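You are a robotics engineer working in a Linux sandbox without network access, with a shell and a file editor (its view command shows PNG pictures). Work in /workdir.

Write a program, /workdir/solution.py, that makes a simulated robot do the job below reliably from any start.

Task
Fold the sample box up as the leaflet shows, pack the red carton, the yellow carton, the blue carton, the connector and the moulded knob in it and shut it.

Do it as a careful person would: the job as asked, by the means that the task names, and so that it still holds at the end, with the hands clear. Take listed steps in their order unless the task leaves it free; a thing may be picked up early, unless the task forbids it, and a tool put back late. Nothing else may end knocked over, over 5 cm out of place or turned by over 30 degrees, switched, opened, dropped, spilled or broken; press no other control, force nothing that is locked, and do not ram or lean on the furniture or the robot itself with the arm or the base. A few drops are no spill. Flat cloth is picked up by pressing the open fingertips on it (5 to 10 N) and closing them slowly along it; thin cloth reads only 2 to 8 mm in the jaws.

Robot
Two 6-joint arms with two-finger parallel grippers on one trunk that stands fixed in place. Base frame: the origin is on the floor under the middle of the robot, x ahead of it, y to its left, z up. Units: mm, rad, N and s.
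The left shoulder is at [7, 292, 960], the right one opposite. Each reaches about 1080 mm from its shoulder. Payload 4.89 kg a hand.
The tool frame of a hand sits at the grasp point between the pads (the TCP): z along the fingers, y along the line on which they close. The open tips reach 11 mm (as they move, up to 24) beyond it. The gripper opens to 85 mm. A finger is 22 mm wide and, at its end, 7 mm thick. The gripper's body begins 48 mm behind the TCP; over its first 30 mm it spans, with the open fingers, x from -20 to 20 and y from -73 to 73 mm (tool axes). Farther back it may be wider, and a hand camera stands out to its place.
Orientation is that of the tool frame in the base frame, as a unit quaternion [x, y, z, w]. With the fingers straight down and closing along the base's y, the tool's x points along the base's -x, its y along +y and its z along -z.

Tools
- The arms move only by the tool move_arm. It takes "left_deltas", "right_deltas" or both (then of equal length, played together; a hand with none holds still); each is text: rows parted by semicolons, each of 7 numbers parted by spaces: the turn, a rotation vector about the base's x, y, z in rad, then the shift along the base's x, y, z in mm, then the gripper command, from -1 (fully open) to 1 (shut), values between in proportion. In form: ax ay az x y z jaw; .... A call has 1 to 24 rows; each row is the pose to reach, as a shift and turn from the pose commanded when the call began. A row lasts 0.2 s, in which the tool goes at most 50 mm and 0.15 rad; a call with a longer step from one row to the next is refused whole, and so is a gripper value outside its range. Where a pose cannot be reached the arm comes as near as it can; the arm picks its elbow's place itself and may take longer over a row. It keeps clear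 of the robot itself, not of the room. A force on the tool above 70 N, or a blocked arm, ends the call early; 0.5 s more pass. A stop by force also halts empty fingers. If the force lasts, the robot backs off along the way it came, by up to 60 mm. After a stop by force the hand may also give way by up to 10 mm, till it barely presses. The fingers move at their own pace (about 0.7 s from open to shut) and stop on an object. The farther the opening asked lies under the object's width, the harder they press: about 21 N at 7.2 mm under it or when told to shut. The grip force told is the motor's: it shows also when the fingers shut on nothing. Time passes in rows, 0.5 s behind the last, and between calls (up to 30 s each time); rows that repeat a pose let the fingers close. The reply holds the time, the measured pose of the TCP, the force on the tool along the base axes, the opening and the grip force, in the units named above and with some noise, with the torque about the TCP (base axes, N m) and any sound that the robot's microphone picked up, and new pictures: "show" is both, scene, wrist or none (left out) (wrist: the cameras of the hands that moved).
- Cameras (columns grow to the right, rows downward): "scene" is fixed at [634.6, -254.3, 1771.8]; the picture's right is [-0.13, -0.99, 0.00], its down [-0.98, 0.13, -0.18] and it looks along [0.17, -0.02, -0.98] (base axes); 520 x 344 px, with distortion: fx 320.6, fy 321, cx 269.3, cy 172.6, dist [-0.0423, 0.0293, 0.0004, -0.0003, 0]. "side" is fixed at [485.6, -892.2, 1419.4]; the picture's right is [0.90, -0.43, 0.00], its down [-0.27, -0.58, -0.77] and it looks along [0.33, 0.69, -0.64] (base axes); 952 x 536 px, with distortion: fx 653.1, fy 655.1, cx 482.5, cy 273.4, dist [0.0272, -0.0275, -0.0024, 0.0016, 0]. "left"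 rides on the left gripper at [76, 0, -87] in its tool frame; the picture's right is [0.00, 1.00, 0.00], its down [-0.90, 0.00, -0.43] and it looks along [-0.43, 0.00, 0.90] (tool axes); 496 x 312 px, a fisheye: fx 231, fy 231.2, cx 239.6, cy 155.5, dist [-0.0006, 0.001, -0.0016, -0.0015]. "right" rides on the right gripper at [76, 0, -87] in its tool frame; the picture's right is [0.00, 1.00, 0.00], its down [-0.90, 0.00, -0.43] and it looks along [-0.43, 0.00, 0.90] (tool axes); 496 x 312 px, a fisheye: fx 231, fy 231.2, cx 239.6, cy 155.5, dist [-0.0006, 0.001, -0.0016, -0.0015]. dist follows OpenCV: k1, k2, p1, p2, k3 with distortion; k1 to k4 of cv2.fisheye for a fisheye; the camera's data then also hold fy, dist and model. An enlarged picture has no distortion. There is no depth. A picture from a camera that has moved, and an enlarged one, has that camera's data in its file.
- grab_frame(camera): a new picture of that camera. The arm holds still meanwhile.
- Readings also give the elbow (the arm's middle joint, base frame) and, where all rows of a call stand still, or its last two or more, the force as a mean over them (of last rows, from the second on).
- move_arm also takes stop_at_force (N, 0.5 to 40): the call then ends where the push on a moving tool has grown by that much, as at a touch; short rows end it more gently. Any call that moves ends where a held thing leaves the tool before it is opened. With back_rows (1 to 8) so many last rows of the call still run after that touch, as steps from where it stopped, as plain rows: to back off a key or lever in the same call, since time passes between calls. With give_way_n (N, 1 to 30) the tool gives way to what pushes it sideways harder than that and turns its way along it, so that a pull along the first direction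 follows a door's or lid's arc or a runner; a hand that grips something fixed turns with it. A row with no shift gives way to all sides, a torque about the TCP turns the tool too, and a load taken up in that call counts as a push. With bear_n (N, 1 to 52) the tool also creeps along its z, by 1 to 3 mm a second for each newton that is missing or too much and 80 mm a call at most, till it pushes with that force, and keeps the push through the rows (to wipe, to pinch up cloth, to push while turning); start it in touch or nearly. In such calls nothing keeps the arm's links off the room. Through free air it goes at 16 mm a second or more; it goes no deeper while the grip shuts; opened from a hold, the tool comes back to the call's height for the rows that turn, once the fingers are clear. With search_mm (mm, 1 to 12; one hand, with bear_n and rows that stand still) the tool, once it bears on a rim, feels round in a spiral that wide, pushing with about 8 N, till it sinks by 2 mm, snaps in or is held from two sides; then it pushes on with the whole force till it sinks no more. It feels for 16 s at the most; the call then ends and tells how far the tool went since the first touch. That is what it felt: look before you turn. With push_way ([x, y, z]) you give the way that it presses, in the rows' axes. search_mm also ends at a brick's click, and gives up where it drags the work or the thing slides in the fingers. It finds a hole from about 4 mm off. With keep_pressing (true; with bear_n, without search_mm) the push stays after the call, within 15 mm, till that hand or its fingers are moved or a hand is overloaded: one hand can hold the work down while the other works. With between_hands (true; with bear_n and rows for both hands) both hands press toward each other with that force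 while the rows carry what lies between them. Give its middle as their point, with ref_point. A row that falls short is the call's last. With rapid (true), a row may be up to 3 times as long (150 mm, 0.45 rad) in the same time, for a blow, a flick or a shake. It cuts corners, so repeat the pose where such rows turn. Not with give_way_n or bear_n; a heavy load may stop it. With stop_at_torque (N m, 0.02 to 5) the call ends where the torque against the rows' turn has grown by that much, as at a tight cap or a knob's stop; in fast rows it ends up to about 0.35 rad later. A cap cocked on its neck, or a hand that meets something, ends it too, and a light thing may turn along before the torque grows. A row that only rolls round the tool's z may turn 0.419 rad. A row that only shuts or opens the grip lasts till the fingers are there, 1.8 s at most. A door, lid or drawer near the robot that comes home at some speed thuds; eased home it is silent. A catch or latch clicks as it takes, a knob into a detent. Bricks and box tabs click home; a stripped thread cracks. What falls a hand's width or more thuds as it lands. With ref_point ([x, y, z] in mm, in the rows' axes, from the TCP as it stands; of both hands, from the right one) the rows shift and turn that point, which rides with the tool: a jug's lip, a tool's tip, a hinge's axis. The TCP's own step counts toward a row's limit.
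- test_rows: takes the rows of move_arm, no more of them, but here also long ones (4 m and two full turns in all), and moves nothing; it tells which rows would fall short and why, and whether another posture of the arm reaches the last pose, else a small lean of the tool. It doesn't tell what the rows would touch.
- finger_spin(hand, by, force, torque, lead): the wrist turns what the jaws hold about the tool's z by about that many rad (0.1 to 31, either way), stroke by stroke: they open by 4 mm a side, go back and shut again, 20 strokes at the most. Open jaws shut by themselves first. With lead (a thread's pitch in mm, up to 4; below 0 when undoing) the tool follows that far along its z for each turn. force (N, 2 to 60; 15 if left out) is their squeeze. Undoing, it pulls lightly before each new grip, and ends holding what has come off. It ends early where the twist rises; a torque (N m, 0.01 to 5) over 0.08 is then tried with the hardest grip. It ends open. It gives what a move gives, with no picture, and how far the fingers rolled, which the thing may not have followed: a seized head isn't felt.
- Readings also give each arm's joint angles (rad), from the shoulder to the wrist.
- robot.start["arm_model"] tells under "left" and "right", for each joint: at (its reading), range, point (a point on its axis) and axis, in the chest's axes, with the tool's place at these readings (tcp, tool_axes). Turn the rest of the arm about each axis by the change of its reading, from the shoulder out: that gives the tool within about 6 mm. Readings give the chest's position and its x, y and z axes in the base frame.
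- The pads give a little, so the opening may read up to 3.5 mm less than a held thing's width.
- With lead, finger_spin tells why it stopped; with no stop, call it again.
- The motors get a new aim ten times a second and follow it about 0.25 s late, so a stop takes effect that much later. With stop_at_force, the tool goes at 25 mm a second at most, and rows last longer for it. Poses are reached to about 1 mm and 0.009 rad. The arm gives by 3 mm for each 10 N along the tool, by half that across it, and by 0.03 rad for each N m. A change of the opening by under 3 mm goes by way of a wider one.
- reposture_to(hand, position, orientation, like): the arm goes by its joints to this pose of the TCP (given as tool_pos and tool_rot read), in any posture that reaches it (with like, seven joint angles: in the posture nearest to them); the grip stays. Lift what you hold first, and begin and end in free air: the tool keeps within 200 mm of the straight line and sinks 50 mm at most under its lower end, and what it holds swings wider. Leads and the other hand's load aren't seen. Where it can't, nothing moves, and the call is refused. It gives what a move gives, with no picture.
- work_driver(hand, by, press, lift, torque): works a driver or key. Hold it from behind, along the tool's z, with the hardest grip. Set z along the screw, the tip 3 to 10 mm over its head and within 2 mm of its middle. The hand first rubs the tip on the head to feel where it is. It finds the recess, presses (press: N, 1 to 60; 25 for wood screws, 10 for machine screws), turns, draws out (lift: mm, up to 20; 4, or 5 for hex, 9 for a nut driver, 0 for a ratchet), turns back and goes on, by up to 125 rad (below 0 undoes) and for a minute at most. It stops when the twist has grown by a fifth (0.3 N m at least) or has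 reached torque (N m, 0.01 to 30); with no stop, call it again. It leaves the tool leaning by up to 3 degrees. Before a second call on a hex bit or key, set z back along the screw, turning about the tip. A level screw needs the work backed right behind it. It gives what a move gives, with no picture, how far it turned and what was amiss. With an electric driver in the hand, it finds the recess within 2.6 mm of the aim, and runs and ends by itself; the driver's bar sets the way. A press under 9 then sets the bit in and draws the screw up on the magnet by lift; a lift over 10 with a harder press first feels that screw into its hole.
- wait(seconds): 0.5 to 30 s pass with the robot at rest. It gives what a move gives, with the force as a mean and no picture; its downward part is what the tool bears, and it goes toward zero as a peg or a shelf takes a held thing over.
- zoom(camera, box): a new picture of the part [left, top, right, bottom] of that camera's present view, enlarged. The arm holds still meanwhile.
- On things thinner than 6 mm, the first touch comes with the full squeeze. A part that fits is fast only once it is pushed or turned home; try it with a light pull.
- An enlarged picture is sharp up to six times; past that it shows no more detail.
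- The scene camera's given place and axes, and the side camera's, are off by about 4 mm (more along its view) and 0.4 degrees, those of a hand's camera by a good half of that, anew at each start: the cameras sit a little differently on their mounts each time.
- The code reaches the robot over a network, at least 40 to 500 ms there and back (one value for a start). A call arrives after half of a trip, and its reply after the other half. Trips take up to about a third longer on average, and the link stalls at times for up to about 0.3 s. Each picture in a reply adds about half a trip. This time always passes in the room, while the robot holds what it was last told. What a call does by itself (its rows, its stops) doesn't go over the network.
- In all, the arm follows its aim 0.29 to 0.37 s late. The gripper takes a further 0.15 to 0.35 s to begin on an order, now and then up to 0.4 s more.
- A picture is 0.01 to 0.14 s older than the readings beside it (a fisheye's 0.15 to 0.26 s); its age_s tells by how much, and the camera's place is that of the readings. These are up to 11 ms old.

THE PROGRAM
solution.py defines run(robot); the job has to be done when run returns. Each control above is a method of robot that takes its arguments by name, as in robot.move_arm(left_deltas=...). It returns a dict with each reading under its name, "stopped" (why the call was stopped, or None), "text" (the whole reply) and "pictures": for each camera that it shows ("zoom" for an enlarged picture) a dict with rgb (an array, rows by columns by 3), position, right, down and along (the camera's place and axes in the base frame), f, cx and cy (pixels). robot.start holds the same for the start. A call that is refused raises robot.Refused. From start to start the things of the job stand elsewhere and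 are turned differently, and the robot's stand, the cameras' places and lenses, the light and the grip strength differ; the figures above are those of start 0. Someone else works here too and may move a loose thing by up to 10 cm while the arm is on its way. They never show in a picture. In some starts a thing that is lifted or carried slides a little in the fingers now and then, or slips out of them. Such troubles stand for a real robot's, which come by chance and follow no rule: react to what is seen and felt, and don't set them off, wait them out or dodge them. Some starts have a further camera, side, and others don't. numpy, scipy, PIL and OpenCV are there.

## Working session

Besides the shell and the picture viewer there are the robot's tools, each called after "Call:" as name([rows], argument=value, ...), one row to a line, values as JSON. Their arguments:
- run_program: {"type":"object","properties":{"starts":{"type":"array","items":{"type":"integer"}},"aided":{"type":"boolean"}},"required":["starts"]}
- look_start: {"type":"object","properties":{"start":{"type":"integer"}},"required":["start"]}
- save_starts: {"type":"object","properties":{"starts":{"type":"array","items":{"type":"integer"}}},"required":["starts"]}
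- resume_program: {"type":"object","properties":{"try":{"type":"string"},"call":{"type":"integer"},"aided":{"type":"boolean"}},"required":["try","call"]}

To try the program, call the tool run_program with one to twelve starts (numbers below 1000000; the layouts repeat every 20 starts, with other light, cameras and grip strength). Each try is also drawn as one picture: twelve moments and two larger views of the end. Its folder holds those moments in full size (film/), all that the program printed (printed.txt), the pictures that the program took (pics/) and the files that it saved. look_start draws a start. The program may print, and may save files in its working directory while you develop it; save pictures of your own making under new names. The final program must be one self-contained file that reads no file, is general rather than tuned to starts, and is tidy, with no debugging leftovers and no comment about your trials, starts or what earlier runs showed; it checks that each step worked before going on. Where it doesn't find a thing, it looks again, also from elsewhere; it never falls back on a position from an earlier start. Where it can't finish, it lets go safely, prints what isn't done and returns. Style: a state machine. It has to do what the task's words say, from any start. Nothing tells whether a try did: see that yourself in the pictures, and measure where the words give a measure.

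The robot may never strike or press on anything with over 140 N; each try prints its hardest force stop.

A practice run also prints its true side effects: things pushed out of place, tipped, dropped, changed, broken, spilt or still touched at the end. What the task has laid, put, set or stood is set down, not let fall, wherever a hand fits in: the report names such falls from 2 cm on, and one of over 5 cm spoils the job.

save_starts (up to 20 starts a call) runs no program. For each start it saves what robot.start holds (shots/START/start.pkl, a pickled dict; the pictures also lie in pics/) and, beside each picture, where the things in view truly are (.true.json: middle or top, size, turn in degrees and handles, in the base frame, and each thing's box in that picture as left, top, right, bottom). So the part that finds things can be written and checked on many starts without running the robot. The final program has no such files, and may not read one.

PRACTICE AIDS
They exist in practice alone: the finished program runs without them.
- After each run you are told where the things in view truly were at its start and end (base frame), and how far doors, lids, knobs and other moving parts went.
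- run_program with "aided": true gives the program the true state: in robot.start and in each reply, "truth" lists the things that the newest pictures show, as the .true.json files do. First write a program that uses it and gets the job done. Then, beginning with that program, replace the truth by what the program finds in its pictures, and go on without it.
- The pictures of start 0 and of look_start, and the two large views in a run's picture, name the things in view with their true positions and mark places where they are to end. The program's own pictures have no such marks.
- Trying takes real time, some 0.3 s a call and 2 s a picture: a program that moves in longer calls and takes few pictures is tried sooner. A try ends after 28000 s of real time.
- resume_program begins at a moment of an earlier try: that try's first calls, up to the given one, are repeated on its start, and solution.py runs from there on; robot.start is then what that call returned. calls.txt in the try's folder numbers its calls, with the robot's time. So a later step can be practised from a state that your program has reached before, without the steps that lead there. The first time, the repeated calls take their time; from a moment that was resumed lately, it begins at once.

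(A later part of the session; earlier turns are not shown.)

```bash
cd /workdir && grep -n "is not in the jaws" -B60 -A12 solution.py | sed -n 1,170p
```

```text
1107-
1108-    def make_room(self):
1109-        """Chooses the place at the table's edge, moves things out of the blank's way and drags it there."""
1110-        self.look()
1111-        alongs = np.arange(self.ends[0] + 150, self.ends[1] - 150, 10.0)
1112-        _, frames, swept, blocking = min(map(self.plan_drag, alongs), key=lambda plan: plan[0])
1113-        if blocking:
1114-            self.put_aside(blocking[0], np.concatenate([self.box.at(frame).corners() for frame in swept]))
1115-            return 'make_room'
1116-        self.station = self.edge.local(frames[-1].origin)[0]
1117-        self.drag(frames)
1118-        return 'sides'
1119-
1120-    def drag(self, frames):
1121-        """Slides the flat blank along the frames with two fingertips pressed on it, as far as they stay on the table.
1122-        Each presses on its back ear or, where it does not reach that, further forward."""
1123-        arms, start, paths = self.arms, self.box, {}
1124-        # The fingertips go further than the blank is to go, as they slip on the card.
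1125-        first = start.point(0, 84)
1126-        ahead = [Frame(first + 1.1 * (f.point(0, 84) - first), start.yaw + 1.2 * wrap(f.yaw - start.yaw))
1127-                 for f in frames]
1128-        for hand in HANDS:
1129-            s = self.side(hand)
1130-            for u, v in ((106, 0), (106, -40), (106, -70), (106, -170), (50, -214)):
1131-                path = lambda lean: [Pose(f.point(u * s, v, CARD + 8), heading(f.way(s, 0)), lean) for f in ahead]
1132-                paths[hand] = arms.within_reach(hand, path, arms.homeward(hand, start.origin), 36)
1133-                if arms.stretch(hand, paths[hand]) <= REACH:
1134-                    break
1135-        count = next((k for k in range(2, len(frames))
1136-                      if min(self.edge.local(path[k].tip)[1] for path in paths.values()) < 10), len(frames))
1137-        self.approach({h: path[0].shifted(UP * 45) for h, path in paths.items()})
1138-        arms.move({h: path[:1] for h, path in paths.items()})
1139-        arms.press(HANDS, 20)
1140-        self.box = start.at(frames[count - 1])
1141-        arms.move({h: path[1:count] for h, path in paths.items()}, step=10, bear_n=20, push_way=[0, 0, -1])
1142-        self.lift(*HANDS)
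1143-
1144-    def carry(self, goal, height=0):
1145-        """Takes the box by a raised wall to the goal, sliding it or this high over the table."""
1146-        arms, hand, box = self.arms, self.near, self.box
1147-        if self.pinches > 4:
1148-            return self.press_wall()
1149-        if box.locked:
1150-            grip = Pose(box.point(0, -60.7, 14 if height else 25), box.yaw, width=9, asked=0)
1151-            over = grip.but(width=26)
1152-        else:
1153-            hand = max((self.near, self.far), key=lambda h: box.folds['side', self.side(h)] > 60)
1154-            grip = Pose(box.point(86.5 * self.side(hand), 0, 10), box.yaw - 90, width=3, asked=0)
1155-            over = Pose(box.point(92 * self.side(hand), 0, 10), box.yaw - 90, width=32)
1156-        spin = wrap(goal.yaw - box.yaw)
1157-        ways = [(flip, route(box, goal, turned)) for flip in (0, 180)
1158-                for turned in ([spin] if abs(spin) < 150 else [spin, spin - 360 * np.sign(spin)])]
1159-        poses = lambda flip, frames: [grip.but(facing=grip.facing + flip).carried(box, frame) for frame in frames]
1160-        flip, frames = min(ways, key=lambda way: np.abs(np.unwrap([arms.roll(hand, p) for p in poses(*way)],
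1161-                                                                  period=360)).max())
1162-        path, over = poses(flip, frames), over.but(facing=over.facing + flip)
1163-        self.approach({hand: over.raised(self.table + 62), OTHER[hand]: self.aside(OTHER[hand])})
1164-        self.pinches += box.locked
1165-        arms.move({hand: [over] + path[:1] * 4})
1166-        if abs(arms.width(hand) - grip.width) > 0.3 * grip.width + 1:
1167:            raise Setback('the wall is not in the jaws')
1168-        self.place_box(box.at(goal))
1169-        # Lifted, the box is held tilted so that its lid stays clear of the table.
1170-        arms.move({hand: [p.but(lean=frame.way(0, -4 if height else 0)).shifted(UP * height)
1171-                          for p, frame in zip(path, frames)]}, carrying=True)
1172-        arms.move({hand: [path[-1].shifted(UP * height / 7), path[-1]] + [path[-1].but(width=over.width)] * 4}, step=10)
1173-        self.lift(hand)
1174-
1175-    def press_wall(self):
1176-        """Presses the top of the locked front wall down, as each grip on that wall eases it up a little."""
1177-        box, hand = self.box, self.near
1178-        thumb = self.reaching(hand, Pose(box.point(0, -61, 52), heading(box.way(0, 1))))
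1179-        self.approach({hand: thumb.shifted(UP * 40), self.far: self.aside(self.far)})
1180-        self.arms.move({hand: [thumb] * 2})
1181-        self.arms.settle(hand)
1182-        # The arm gives outward under load; aiming inward keeps the box from tipping.
1183-        self.arms.move({hand: [thumb.shifted(box.way(0, 7, -28))]}, step=2, stop_at_force=30)
1184-        self.pinches = 0
1185-        self.arms.move({hand: [thumb]})
1186-        self.lift(hand)
1187-
1188-    def in_place(self, distance, slack, turned=0):
1189-        """Whether the box lies at this distance from the edge; if it does not, it is brought there."""
1190-        goal = Frame(self.edge.point(self.station, distance), self.edge.yaw + turned)
1191-        across, along, _ = np.abs(goal.local(self.box.origin))
1192-        spin = wrap(goal.yaw - self.box.yaw)
1193-        if across < 35 and along + 2 * abs(spin) < slack:
1194-            return True
1195-        if max(self.box.folds['side', s] for s in (1, -1)) > 60:
1196-            self.carry(goal)
1197-        else:
1198-            self.drag(route(self.box, goal, spin))
1199-        return False
1200-
1201-    # ------------------------------------------------------------ states: folding
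1202-
1203-    def holder(self, hand, v):
1204-        """A shut hand that leans to its own side and holds the box down."""
1205-        s = self.side(hand)
1206-        return self.reaching(hand, Pose(self.box.point(25 * s, v, 9), self.outward, self.box.way(25 * s, 0)))
1207-
1208-    def hold_down(self, hand, pose):
1209-        self.arms.move({hand: [pose] * 2})
1210-        self.arms.press([hand], 38, keep=True)
1211-
1212-    def hold_wall(self, hand):
1213-        """Pinches the front wall with a hand that stands open over it."""
1214-        box, s = self.box, self.side(hand)
1215-        self.pinches += 1
1216-        self.arms.move({hand: [wall_pinch(box, s, 31, 30)] + [wall_pinch(box, s, 31, 9, 0)] * 4})
1217-        if not 4 < self.arms.width(hand) < 14:
1218:            raise Setback('the front wall is not in the jaws')
1219-
1220-    def plan_sweep(self, hand, panel, alongs, **path):
1221-        """A way round with a flap that keeps the wrist off its shoulder and the fingers off the table's edge."""
1222-        rim = grid(self.edge, np.arange(*self.ends, 4.0), [0, 8, 16]).reshape(-1, 3)
1223-        for along in alongs:
1224-            for degrees in range(0, 21, 2):
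1225-                hover, arc, off = sweep_path(self.box, panel, along, aside=self.edge.way(0, degrees), **path)
1226-                if min(apart(pose.wrist, self.arms.base[hand]) for pose in arc) > CLOSEST:
1227-                    break
1228-            if min(pose.gap(rim) for pose in arc) > 8:
1229-                break
1230-        return hover, arc, off
--
1401-                at = lambda lean: [Pose(thing.point(0, 0, 4 + 0.2 * np.linalg.norm(lean)) + 0.1 * lean,
1402-                                        yaw, lean, width)]
1403-                pose, = arms.within_reach(hand, at, way, 40)
1404-                roll, room = abs(arms.roll(hand, pose)), self.room(pose, obstacles)
1405-                grips.append((np.linalg.norm(pose.lean) + 25 * across + (20 - spare) / 2 + 12 * max(0, 5 - room)
1406-                              + 0.03 * roll + 3 * max(0, roll - 130) + 10 * max(0, arms.stretch(hand, [pose]) - REACH),
1407-                              pose))
1408-        return min(grips, key=lambda grip: grip[0])
1409-
1410-    def nudge(self, hand, thing):
1411-        """Presses on a thing's top and slides it into the open; one that stands on end falls flat by that.
1412-        In the box, the hand on its side does so while the other holds the front wall."""
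1413-        arms, box, obstacles, holds = self.arms, self.box, self.obstacles(thing.name), {}
1414-
1415-        def openness(way):
1416-            return sum(min(clearance(thing.footprint() + way * k, obstacles),
1417-                           self.edge.local(thing.origin + way * k)[1] - 30) for k in (9, 18, 27))
1418-
1419-        way = max((level(thing.yaw + yaw) for yaw in range(90, 450, 180 if thing.on_end else 30)), key=openness)
1420-        if box.locked and self.is_inside(thing.name):
1421-            hand = self.far if box.local(thing.origin + 14 * way)[0] * self.side(self.far) > 5 else self.near
1422-            holds = {OTHER[hand]: wall_pinch(box, -self.side(hand), 60, 30)}
1423-        # A thing on end tips over only when it is pressed near its leading edge.
1424-        point = thing.origin + 8 * way * thing.on_end
1425-        tips = grid(Frame(point, box.yaw), (-8, 0, 8), (-8, 0, 8), thing.size[2]).reshape(-1, 3)
1426-        pose = min((self.reaching(hand, Pose(tip, heading(box.way(self.side(hand), 0)))) for tip in tips),
1427-                   key=lambda p: apart(p.tip, point) + 8 * max(0, 4 - self.room(p, obstacles)))
1428-        self.go({hand: pose.raised(self.table + 68)} | holds)
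1429-        for holder in holds:
1430-            self.hold_wall(holder)
1431-        if arms.move({hand: [pose.but(tip=[*pose.tip[:2], self.table + 12])]}, step=4, stop_at_force=5):
1432-            arms.move({hand: [arms.aim[hand].shifted(way * k - UP * 3) for k in (0, 28)]}, step=5, stop_at_force=30)
1433-        self.lift(hand)
1434-        for holder, over in holds.items():
1435-            arms.move({holder: [arms.aim[holder].but(width=over.width)] * 4 + [over]})
1436-
1437-    def pick(self, hand, name):
1438-        """Grips a thing and lifts it. Returns the pose in which the hand gripped it."""
1439-        arms, thing = self.arms, self.look_at(hand, name)
1440-        pose, at_box = self.grasp(hand, thing)[1], self.box.beyond_floor(thing.origin) < 40
1441-        if thing.on_end or self.room(pose, self.obstacles(name)) < 2 or at_box and self.missed == name:
1442-            self.missed = None
1443-            self.nudge(hand, thing)
1444-            raise Setback(f'the {name} lay where the jaws could not take it')
1445-        self.missed = name
```

```bash
cd /workdir && sed -n 1437,1475p solution.py && python3 - <<'E'
from PIL import Image, ImageDraw
import os, glob
for s in (716,756):
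    d=f'runs/066_start{s}/pics'
    fs=sorted(f for f in os.listdir(d) if f.endswith('_right.png') and 166<=int(f[:3])<=226)
    W=5; H=(len(fs)+W-1)//W
    im=Image.new('RGB',(W*400,H*252))
    for i,f in enumerate(fs):
        p=Image.open(f'{d}/{f}').resize((400,252)); ImageDraw.Draw(p).text((4,4),f,fill=(255,0,0))
        im.paste(p,((i%W)*400,(i//W)*252))
    im.save(f'/tmp/blue_{s}.png'); print(fs)
E
```

```text
    def pick(self, hand, name):
        """Grips a thing and lifts it. Returns the pose in which the hand gripped it."""
        arms, thing = self.arms, self.look_at(hand, name)
        pose, at_box = self.grasp(hand, thing)[1], self.box.beyond_floor(thing.origin) < 40
        if thing.on_end or self.room(pose, self.obstacles(name)) < 2 or at_box and self.missed == name:
            self.missed = None
            self.nudge(hand, thing)
            raise Setback(f'the {name} lay where the jaws could not take it')
        self.missed = name
        view, = self.go({hand: pose.shifted(UP * 60)}, look=True)
        score, thing = fit_thing(view, thing, 8)
        pose = self.grasp(hand, thing)[1]
        if score < 0.22 or thing.on_end or self.room(pose, self.obstacles(name)) < 1:
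            raise Setback(f'the {name} does not lie as it seemed to')
        self.things[name] = thing
        width = thing.size[0 if abs(wrap(pose.facing - thing.yaw, 180)) > 45 else 1]
        grip = pose.but(width=width, asked=0)
        arms.move({hand: [pose.shifted(UP * 60)] + [pose.shifted(UP * (46 if at_box else thing.size[2] + 4))] * 2},
                  step=25)
        arms.settle(hand)
        if arms.move({hand: [pose]}, step=5, stop_at_force=8):
            raise Setback(f'a finger has met something at the {name}')
        arms.move({hand: [grip] * 5})
        if not -4 < arms.width(hand) - width < 2.2:
            raise Setback(f'the {name} is not in the jaws')
        self.missed = None
        return grip

    def put(self, hand, name, grip, stations, goal):
        """Carries the gripped thing through the stations, each a place and a height, and sets it down at the goal."""
        arms, thing = self.arms, self.things[name]
        ends = [grip.carried(thing, Frame(goal.origin, goal.yaw + flip)) for flip in (0, 180)]
        end = min(ends, key=lambda p: abs(arms.roll(hand, p)) + max(0, arms.stretch(hand, [p]) - REACH))
        path = [self.reaching(hand, grip.but(tip=[*place[:2], grip.tip[2] + z])) for place, z in stations]
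        arms.move({hand: path + [end.shifted(UP * (stations[-1][1] - goal.origin[2] + thing.origin[2]))] * 2},
                  carrying=True)
        self.things[name] = thing.at(goal)
        arms.move({hand: [end.shifted(UP * 24)] * 2}, step=20, carrying=True)
        arms.settle(hand)
['166_right.png', '169_right.png', '170_right.png', '181_right.png', '183_right.png', '184_right.png', '186_right.png', '195_right.png', '198_right.png', '199_right.png', '200_right.png', '207_right.png', '210_right.png', '211_right.png', '212_right.png', '222_right.png', '224_right.png', '225_right.png', '226_right.png']
['166_right.png', '167_right.png', '178_right.png', '181_right.png', '182_right.png', '183_right.png', '193_right.png', '195_right.png', '196_right.png', '197_right.png', '205_right.png', '207_right.png', '208_right.png', '209_right.png', '219_right.png', '221_right.png', '222_right.png', '224_right.png']
```

View /tmp/blue_716.png

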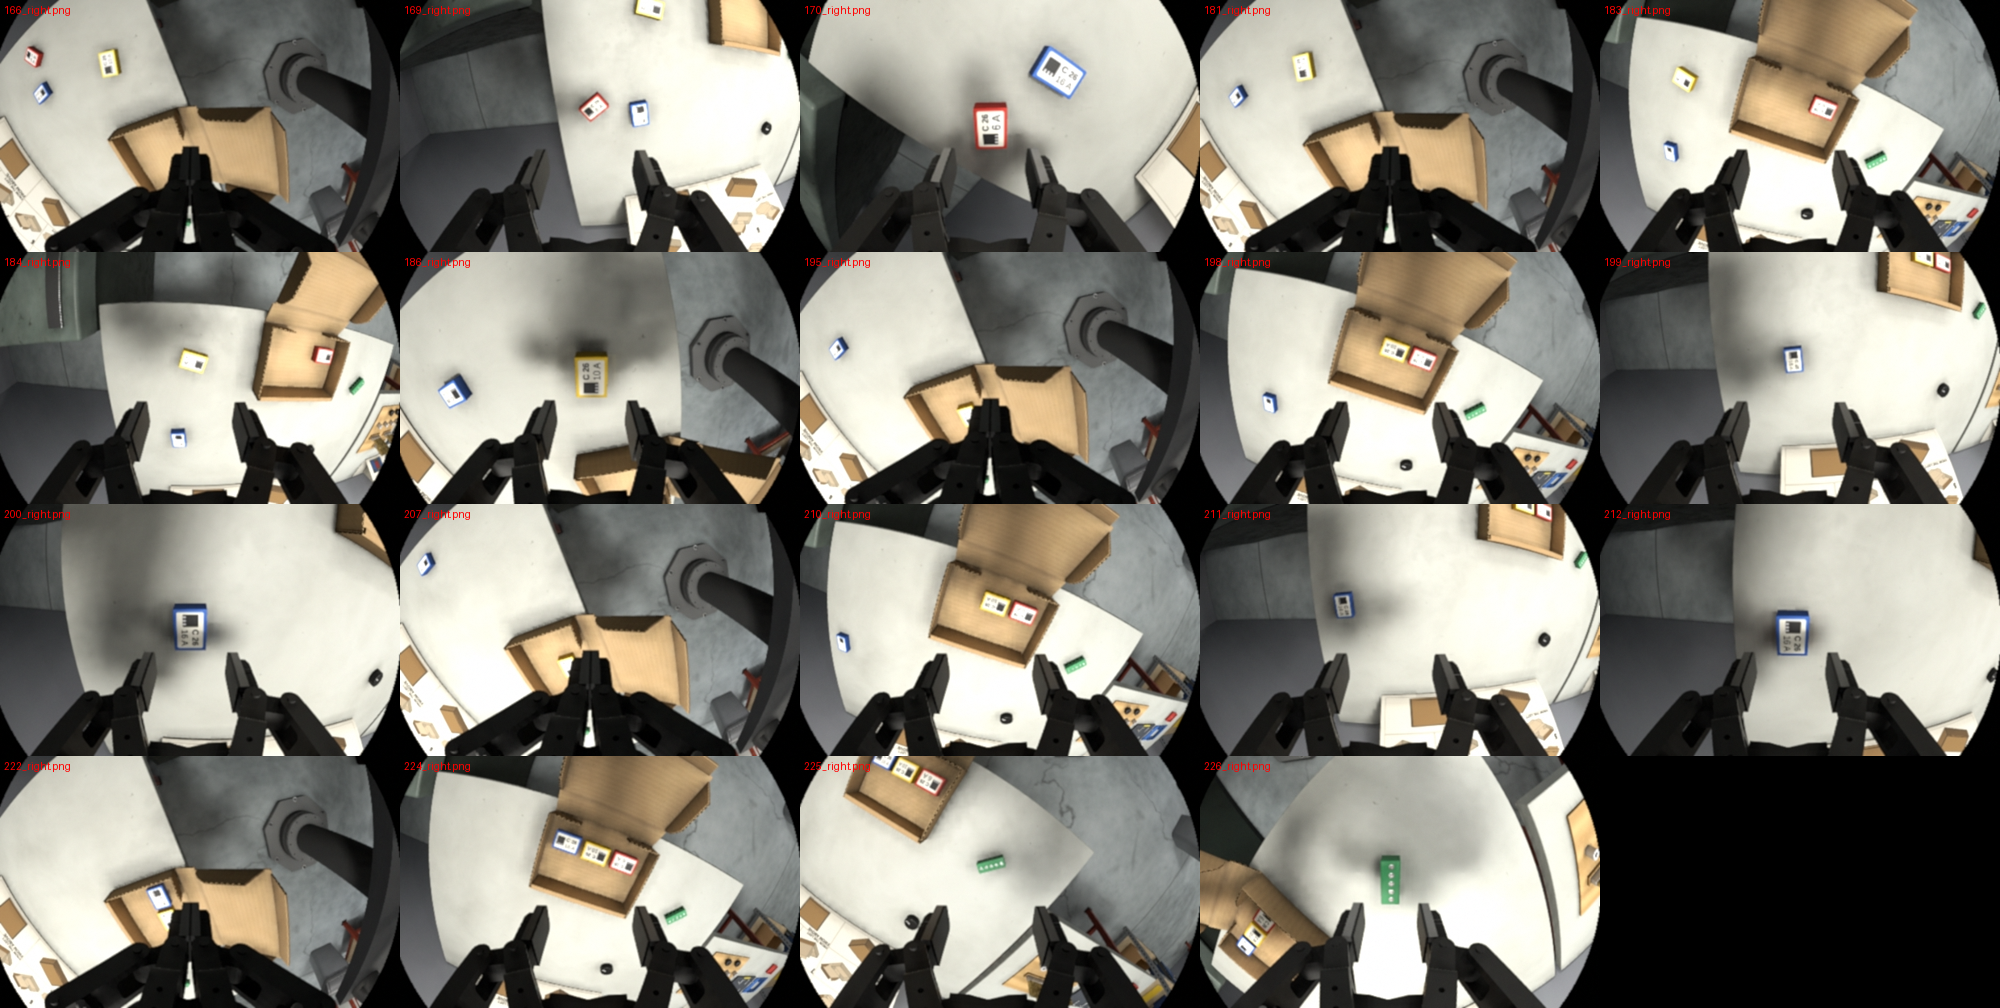

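View /tmp/blue_756.png

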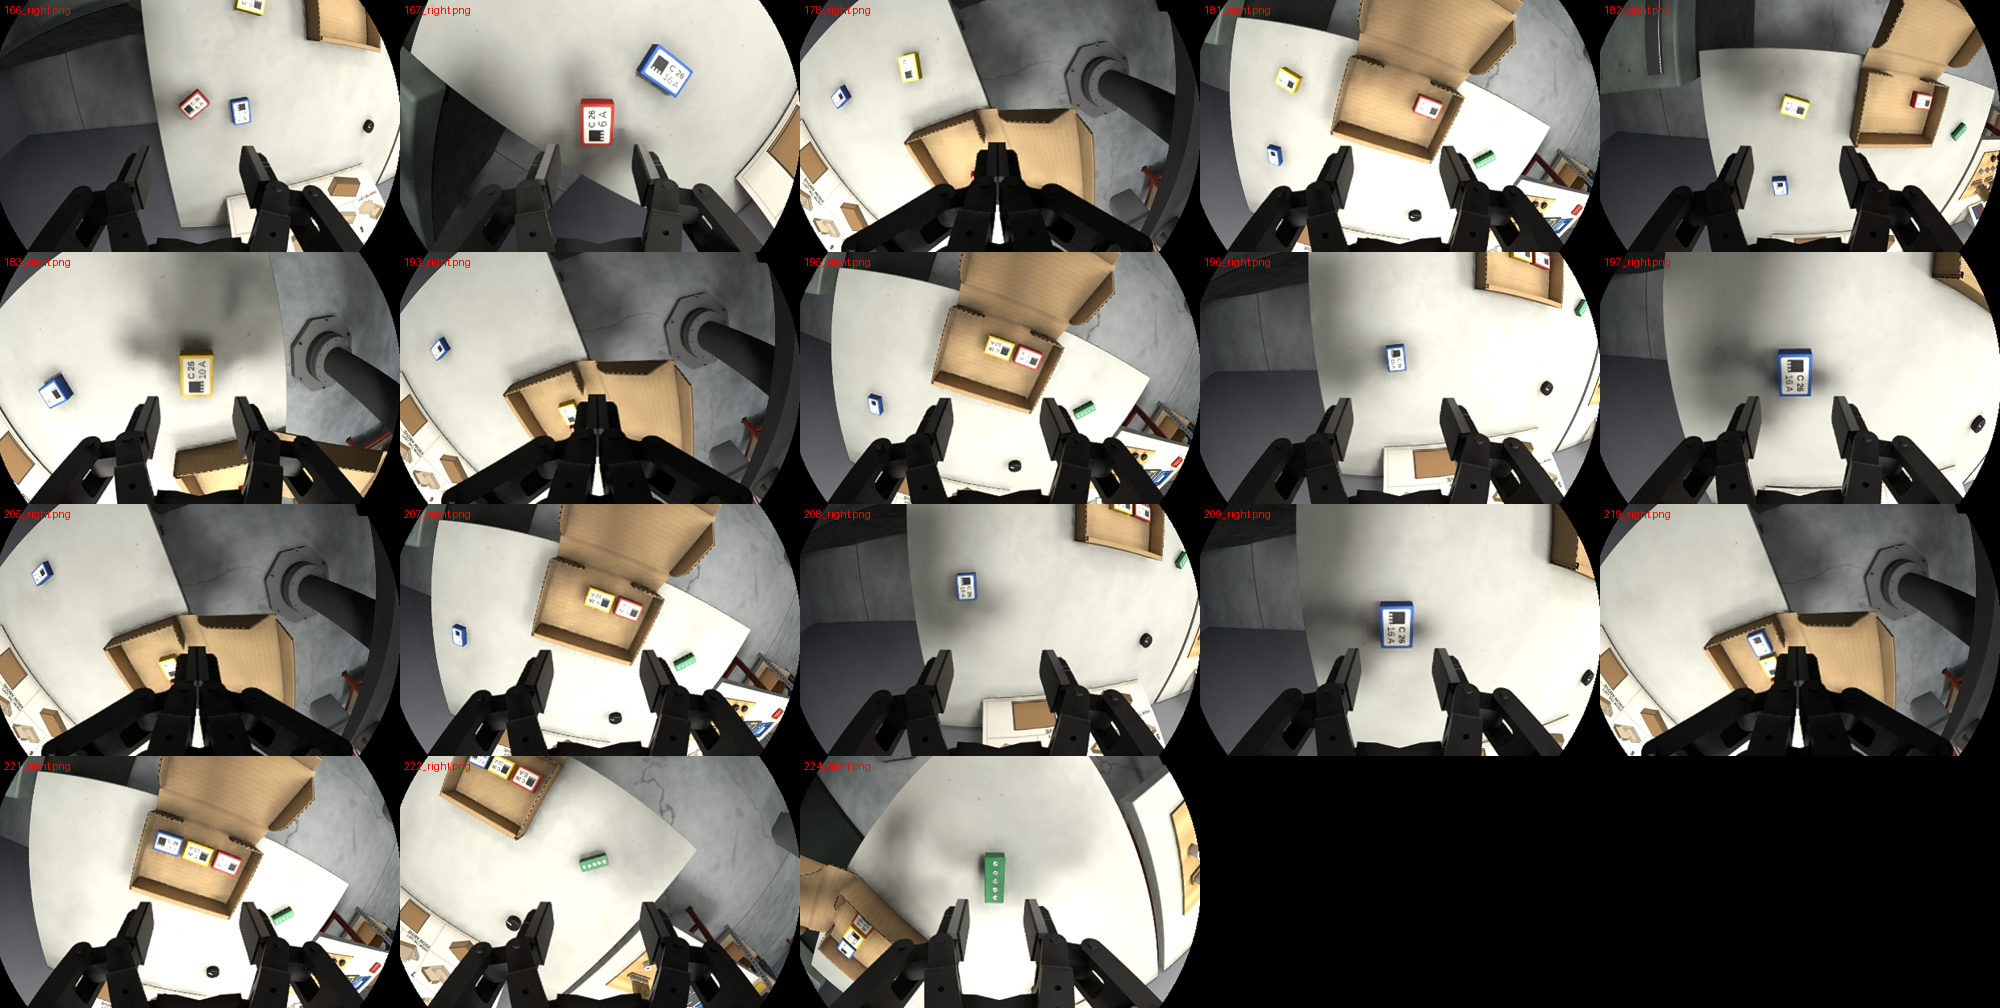

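```bash
cd /workdir && cmp solution.py solution_065.py && python3 -m py_compile solution.py && wc -l solution.py && grep -nE "open\(|pickle|truth|imwrite|\.save\(|np\.load|import " solution.py; for d in runs/065_start* runs/066_start*; do cmp -s $d/solution.py solution.py || echo "differs $d"; done; grep -h Trouble runs/065_start*/printed.txt runs/066_start*/printed.txt | sort | uniq -c; tail -qn1 runs/065_start*/printed.txt runs/066_start*/printed.txt | sort | uniq -c
```

```text
1667 solution.py
7:import re
8:from collections import Counter
10:import cv2
11:import numpy as np
12:from scipy import ndimage
13:from scipy.spatial.transform import Rotation
      1 Trouble in packing the things: stopped in row 1 (right hand): the held thing left the tool; the commanded pose is now the measured one
      1 Trouble in packing the things: stopped in row 14 (right hand): the held thing left the tool; the commanded pose is now the measured one
      1 Trouble in packing the things: stopped in row 16 (right hand): the held thing left the tool; the commanded pose is now the measured one
      1 Trouble in packing the things: stopped in row 7 (right hand): the held thing left the tool; the commanded pose is now the measured one
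      1 Trouble in packing the things: the blue carton does not lie as it seemed to
      2 Trouble in packing the things: the blue carton is not in the jaws
      1 Trouble in packing the things: the connector does not lie as it seemed to
      1 Trouble in packing the things: the yellow carton does not lie as it seemed to
      1 Trouble in turning the tray round: stopped in row 17 (right hand): the held thing left the tool; the commanded pose is now the measured one
     24 The box is folded, packed and shut.
```

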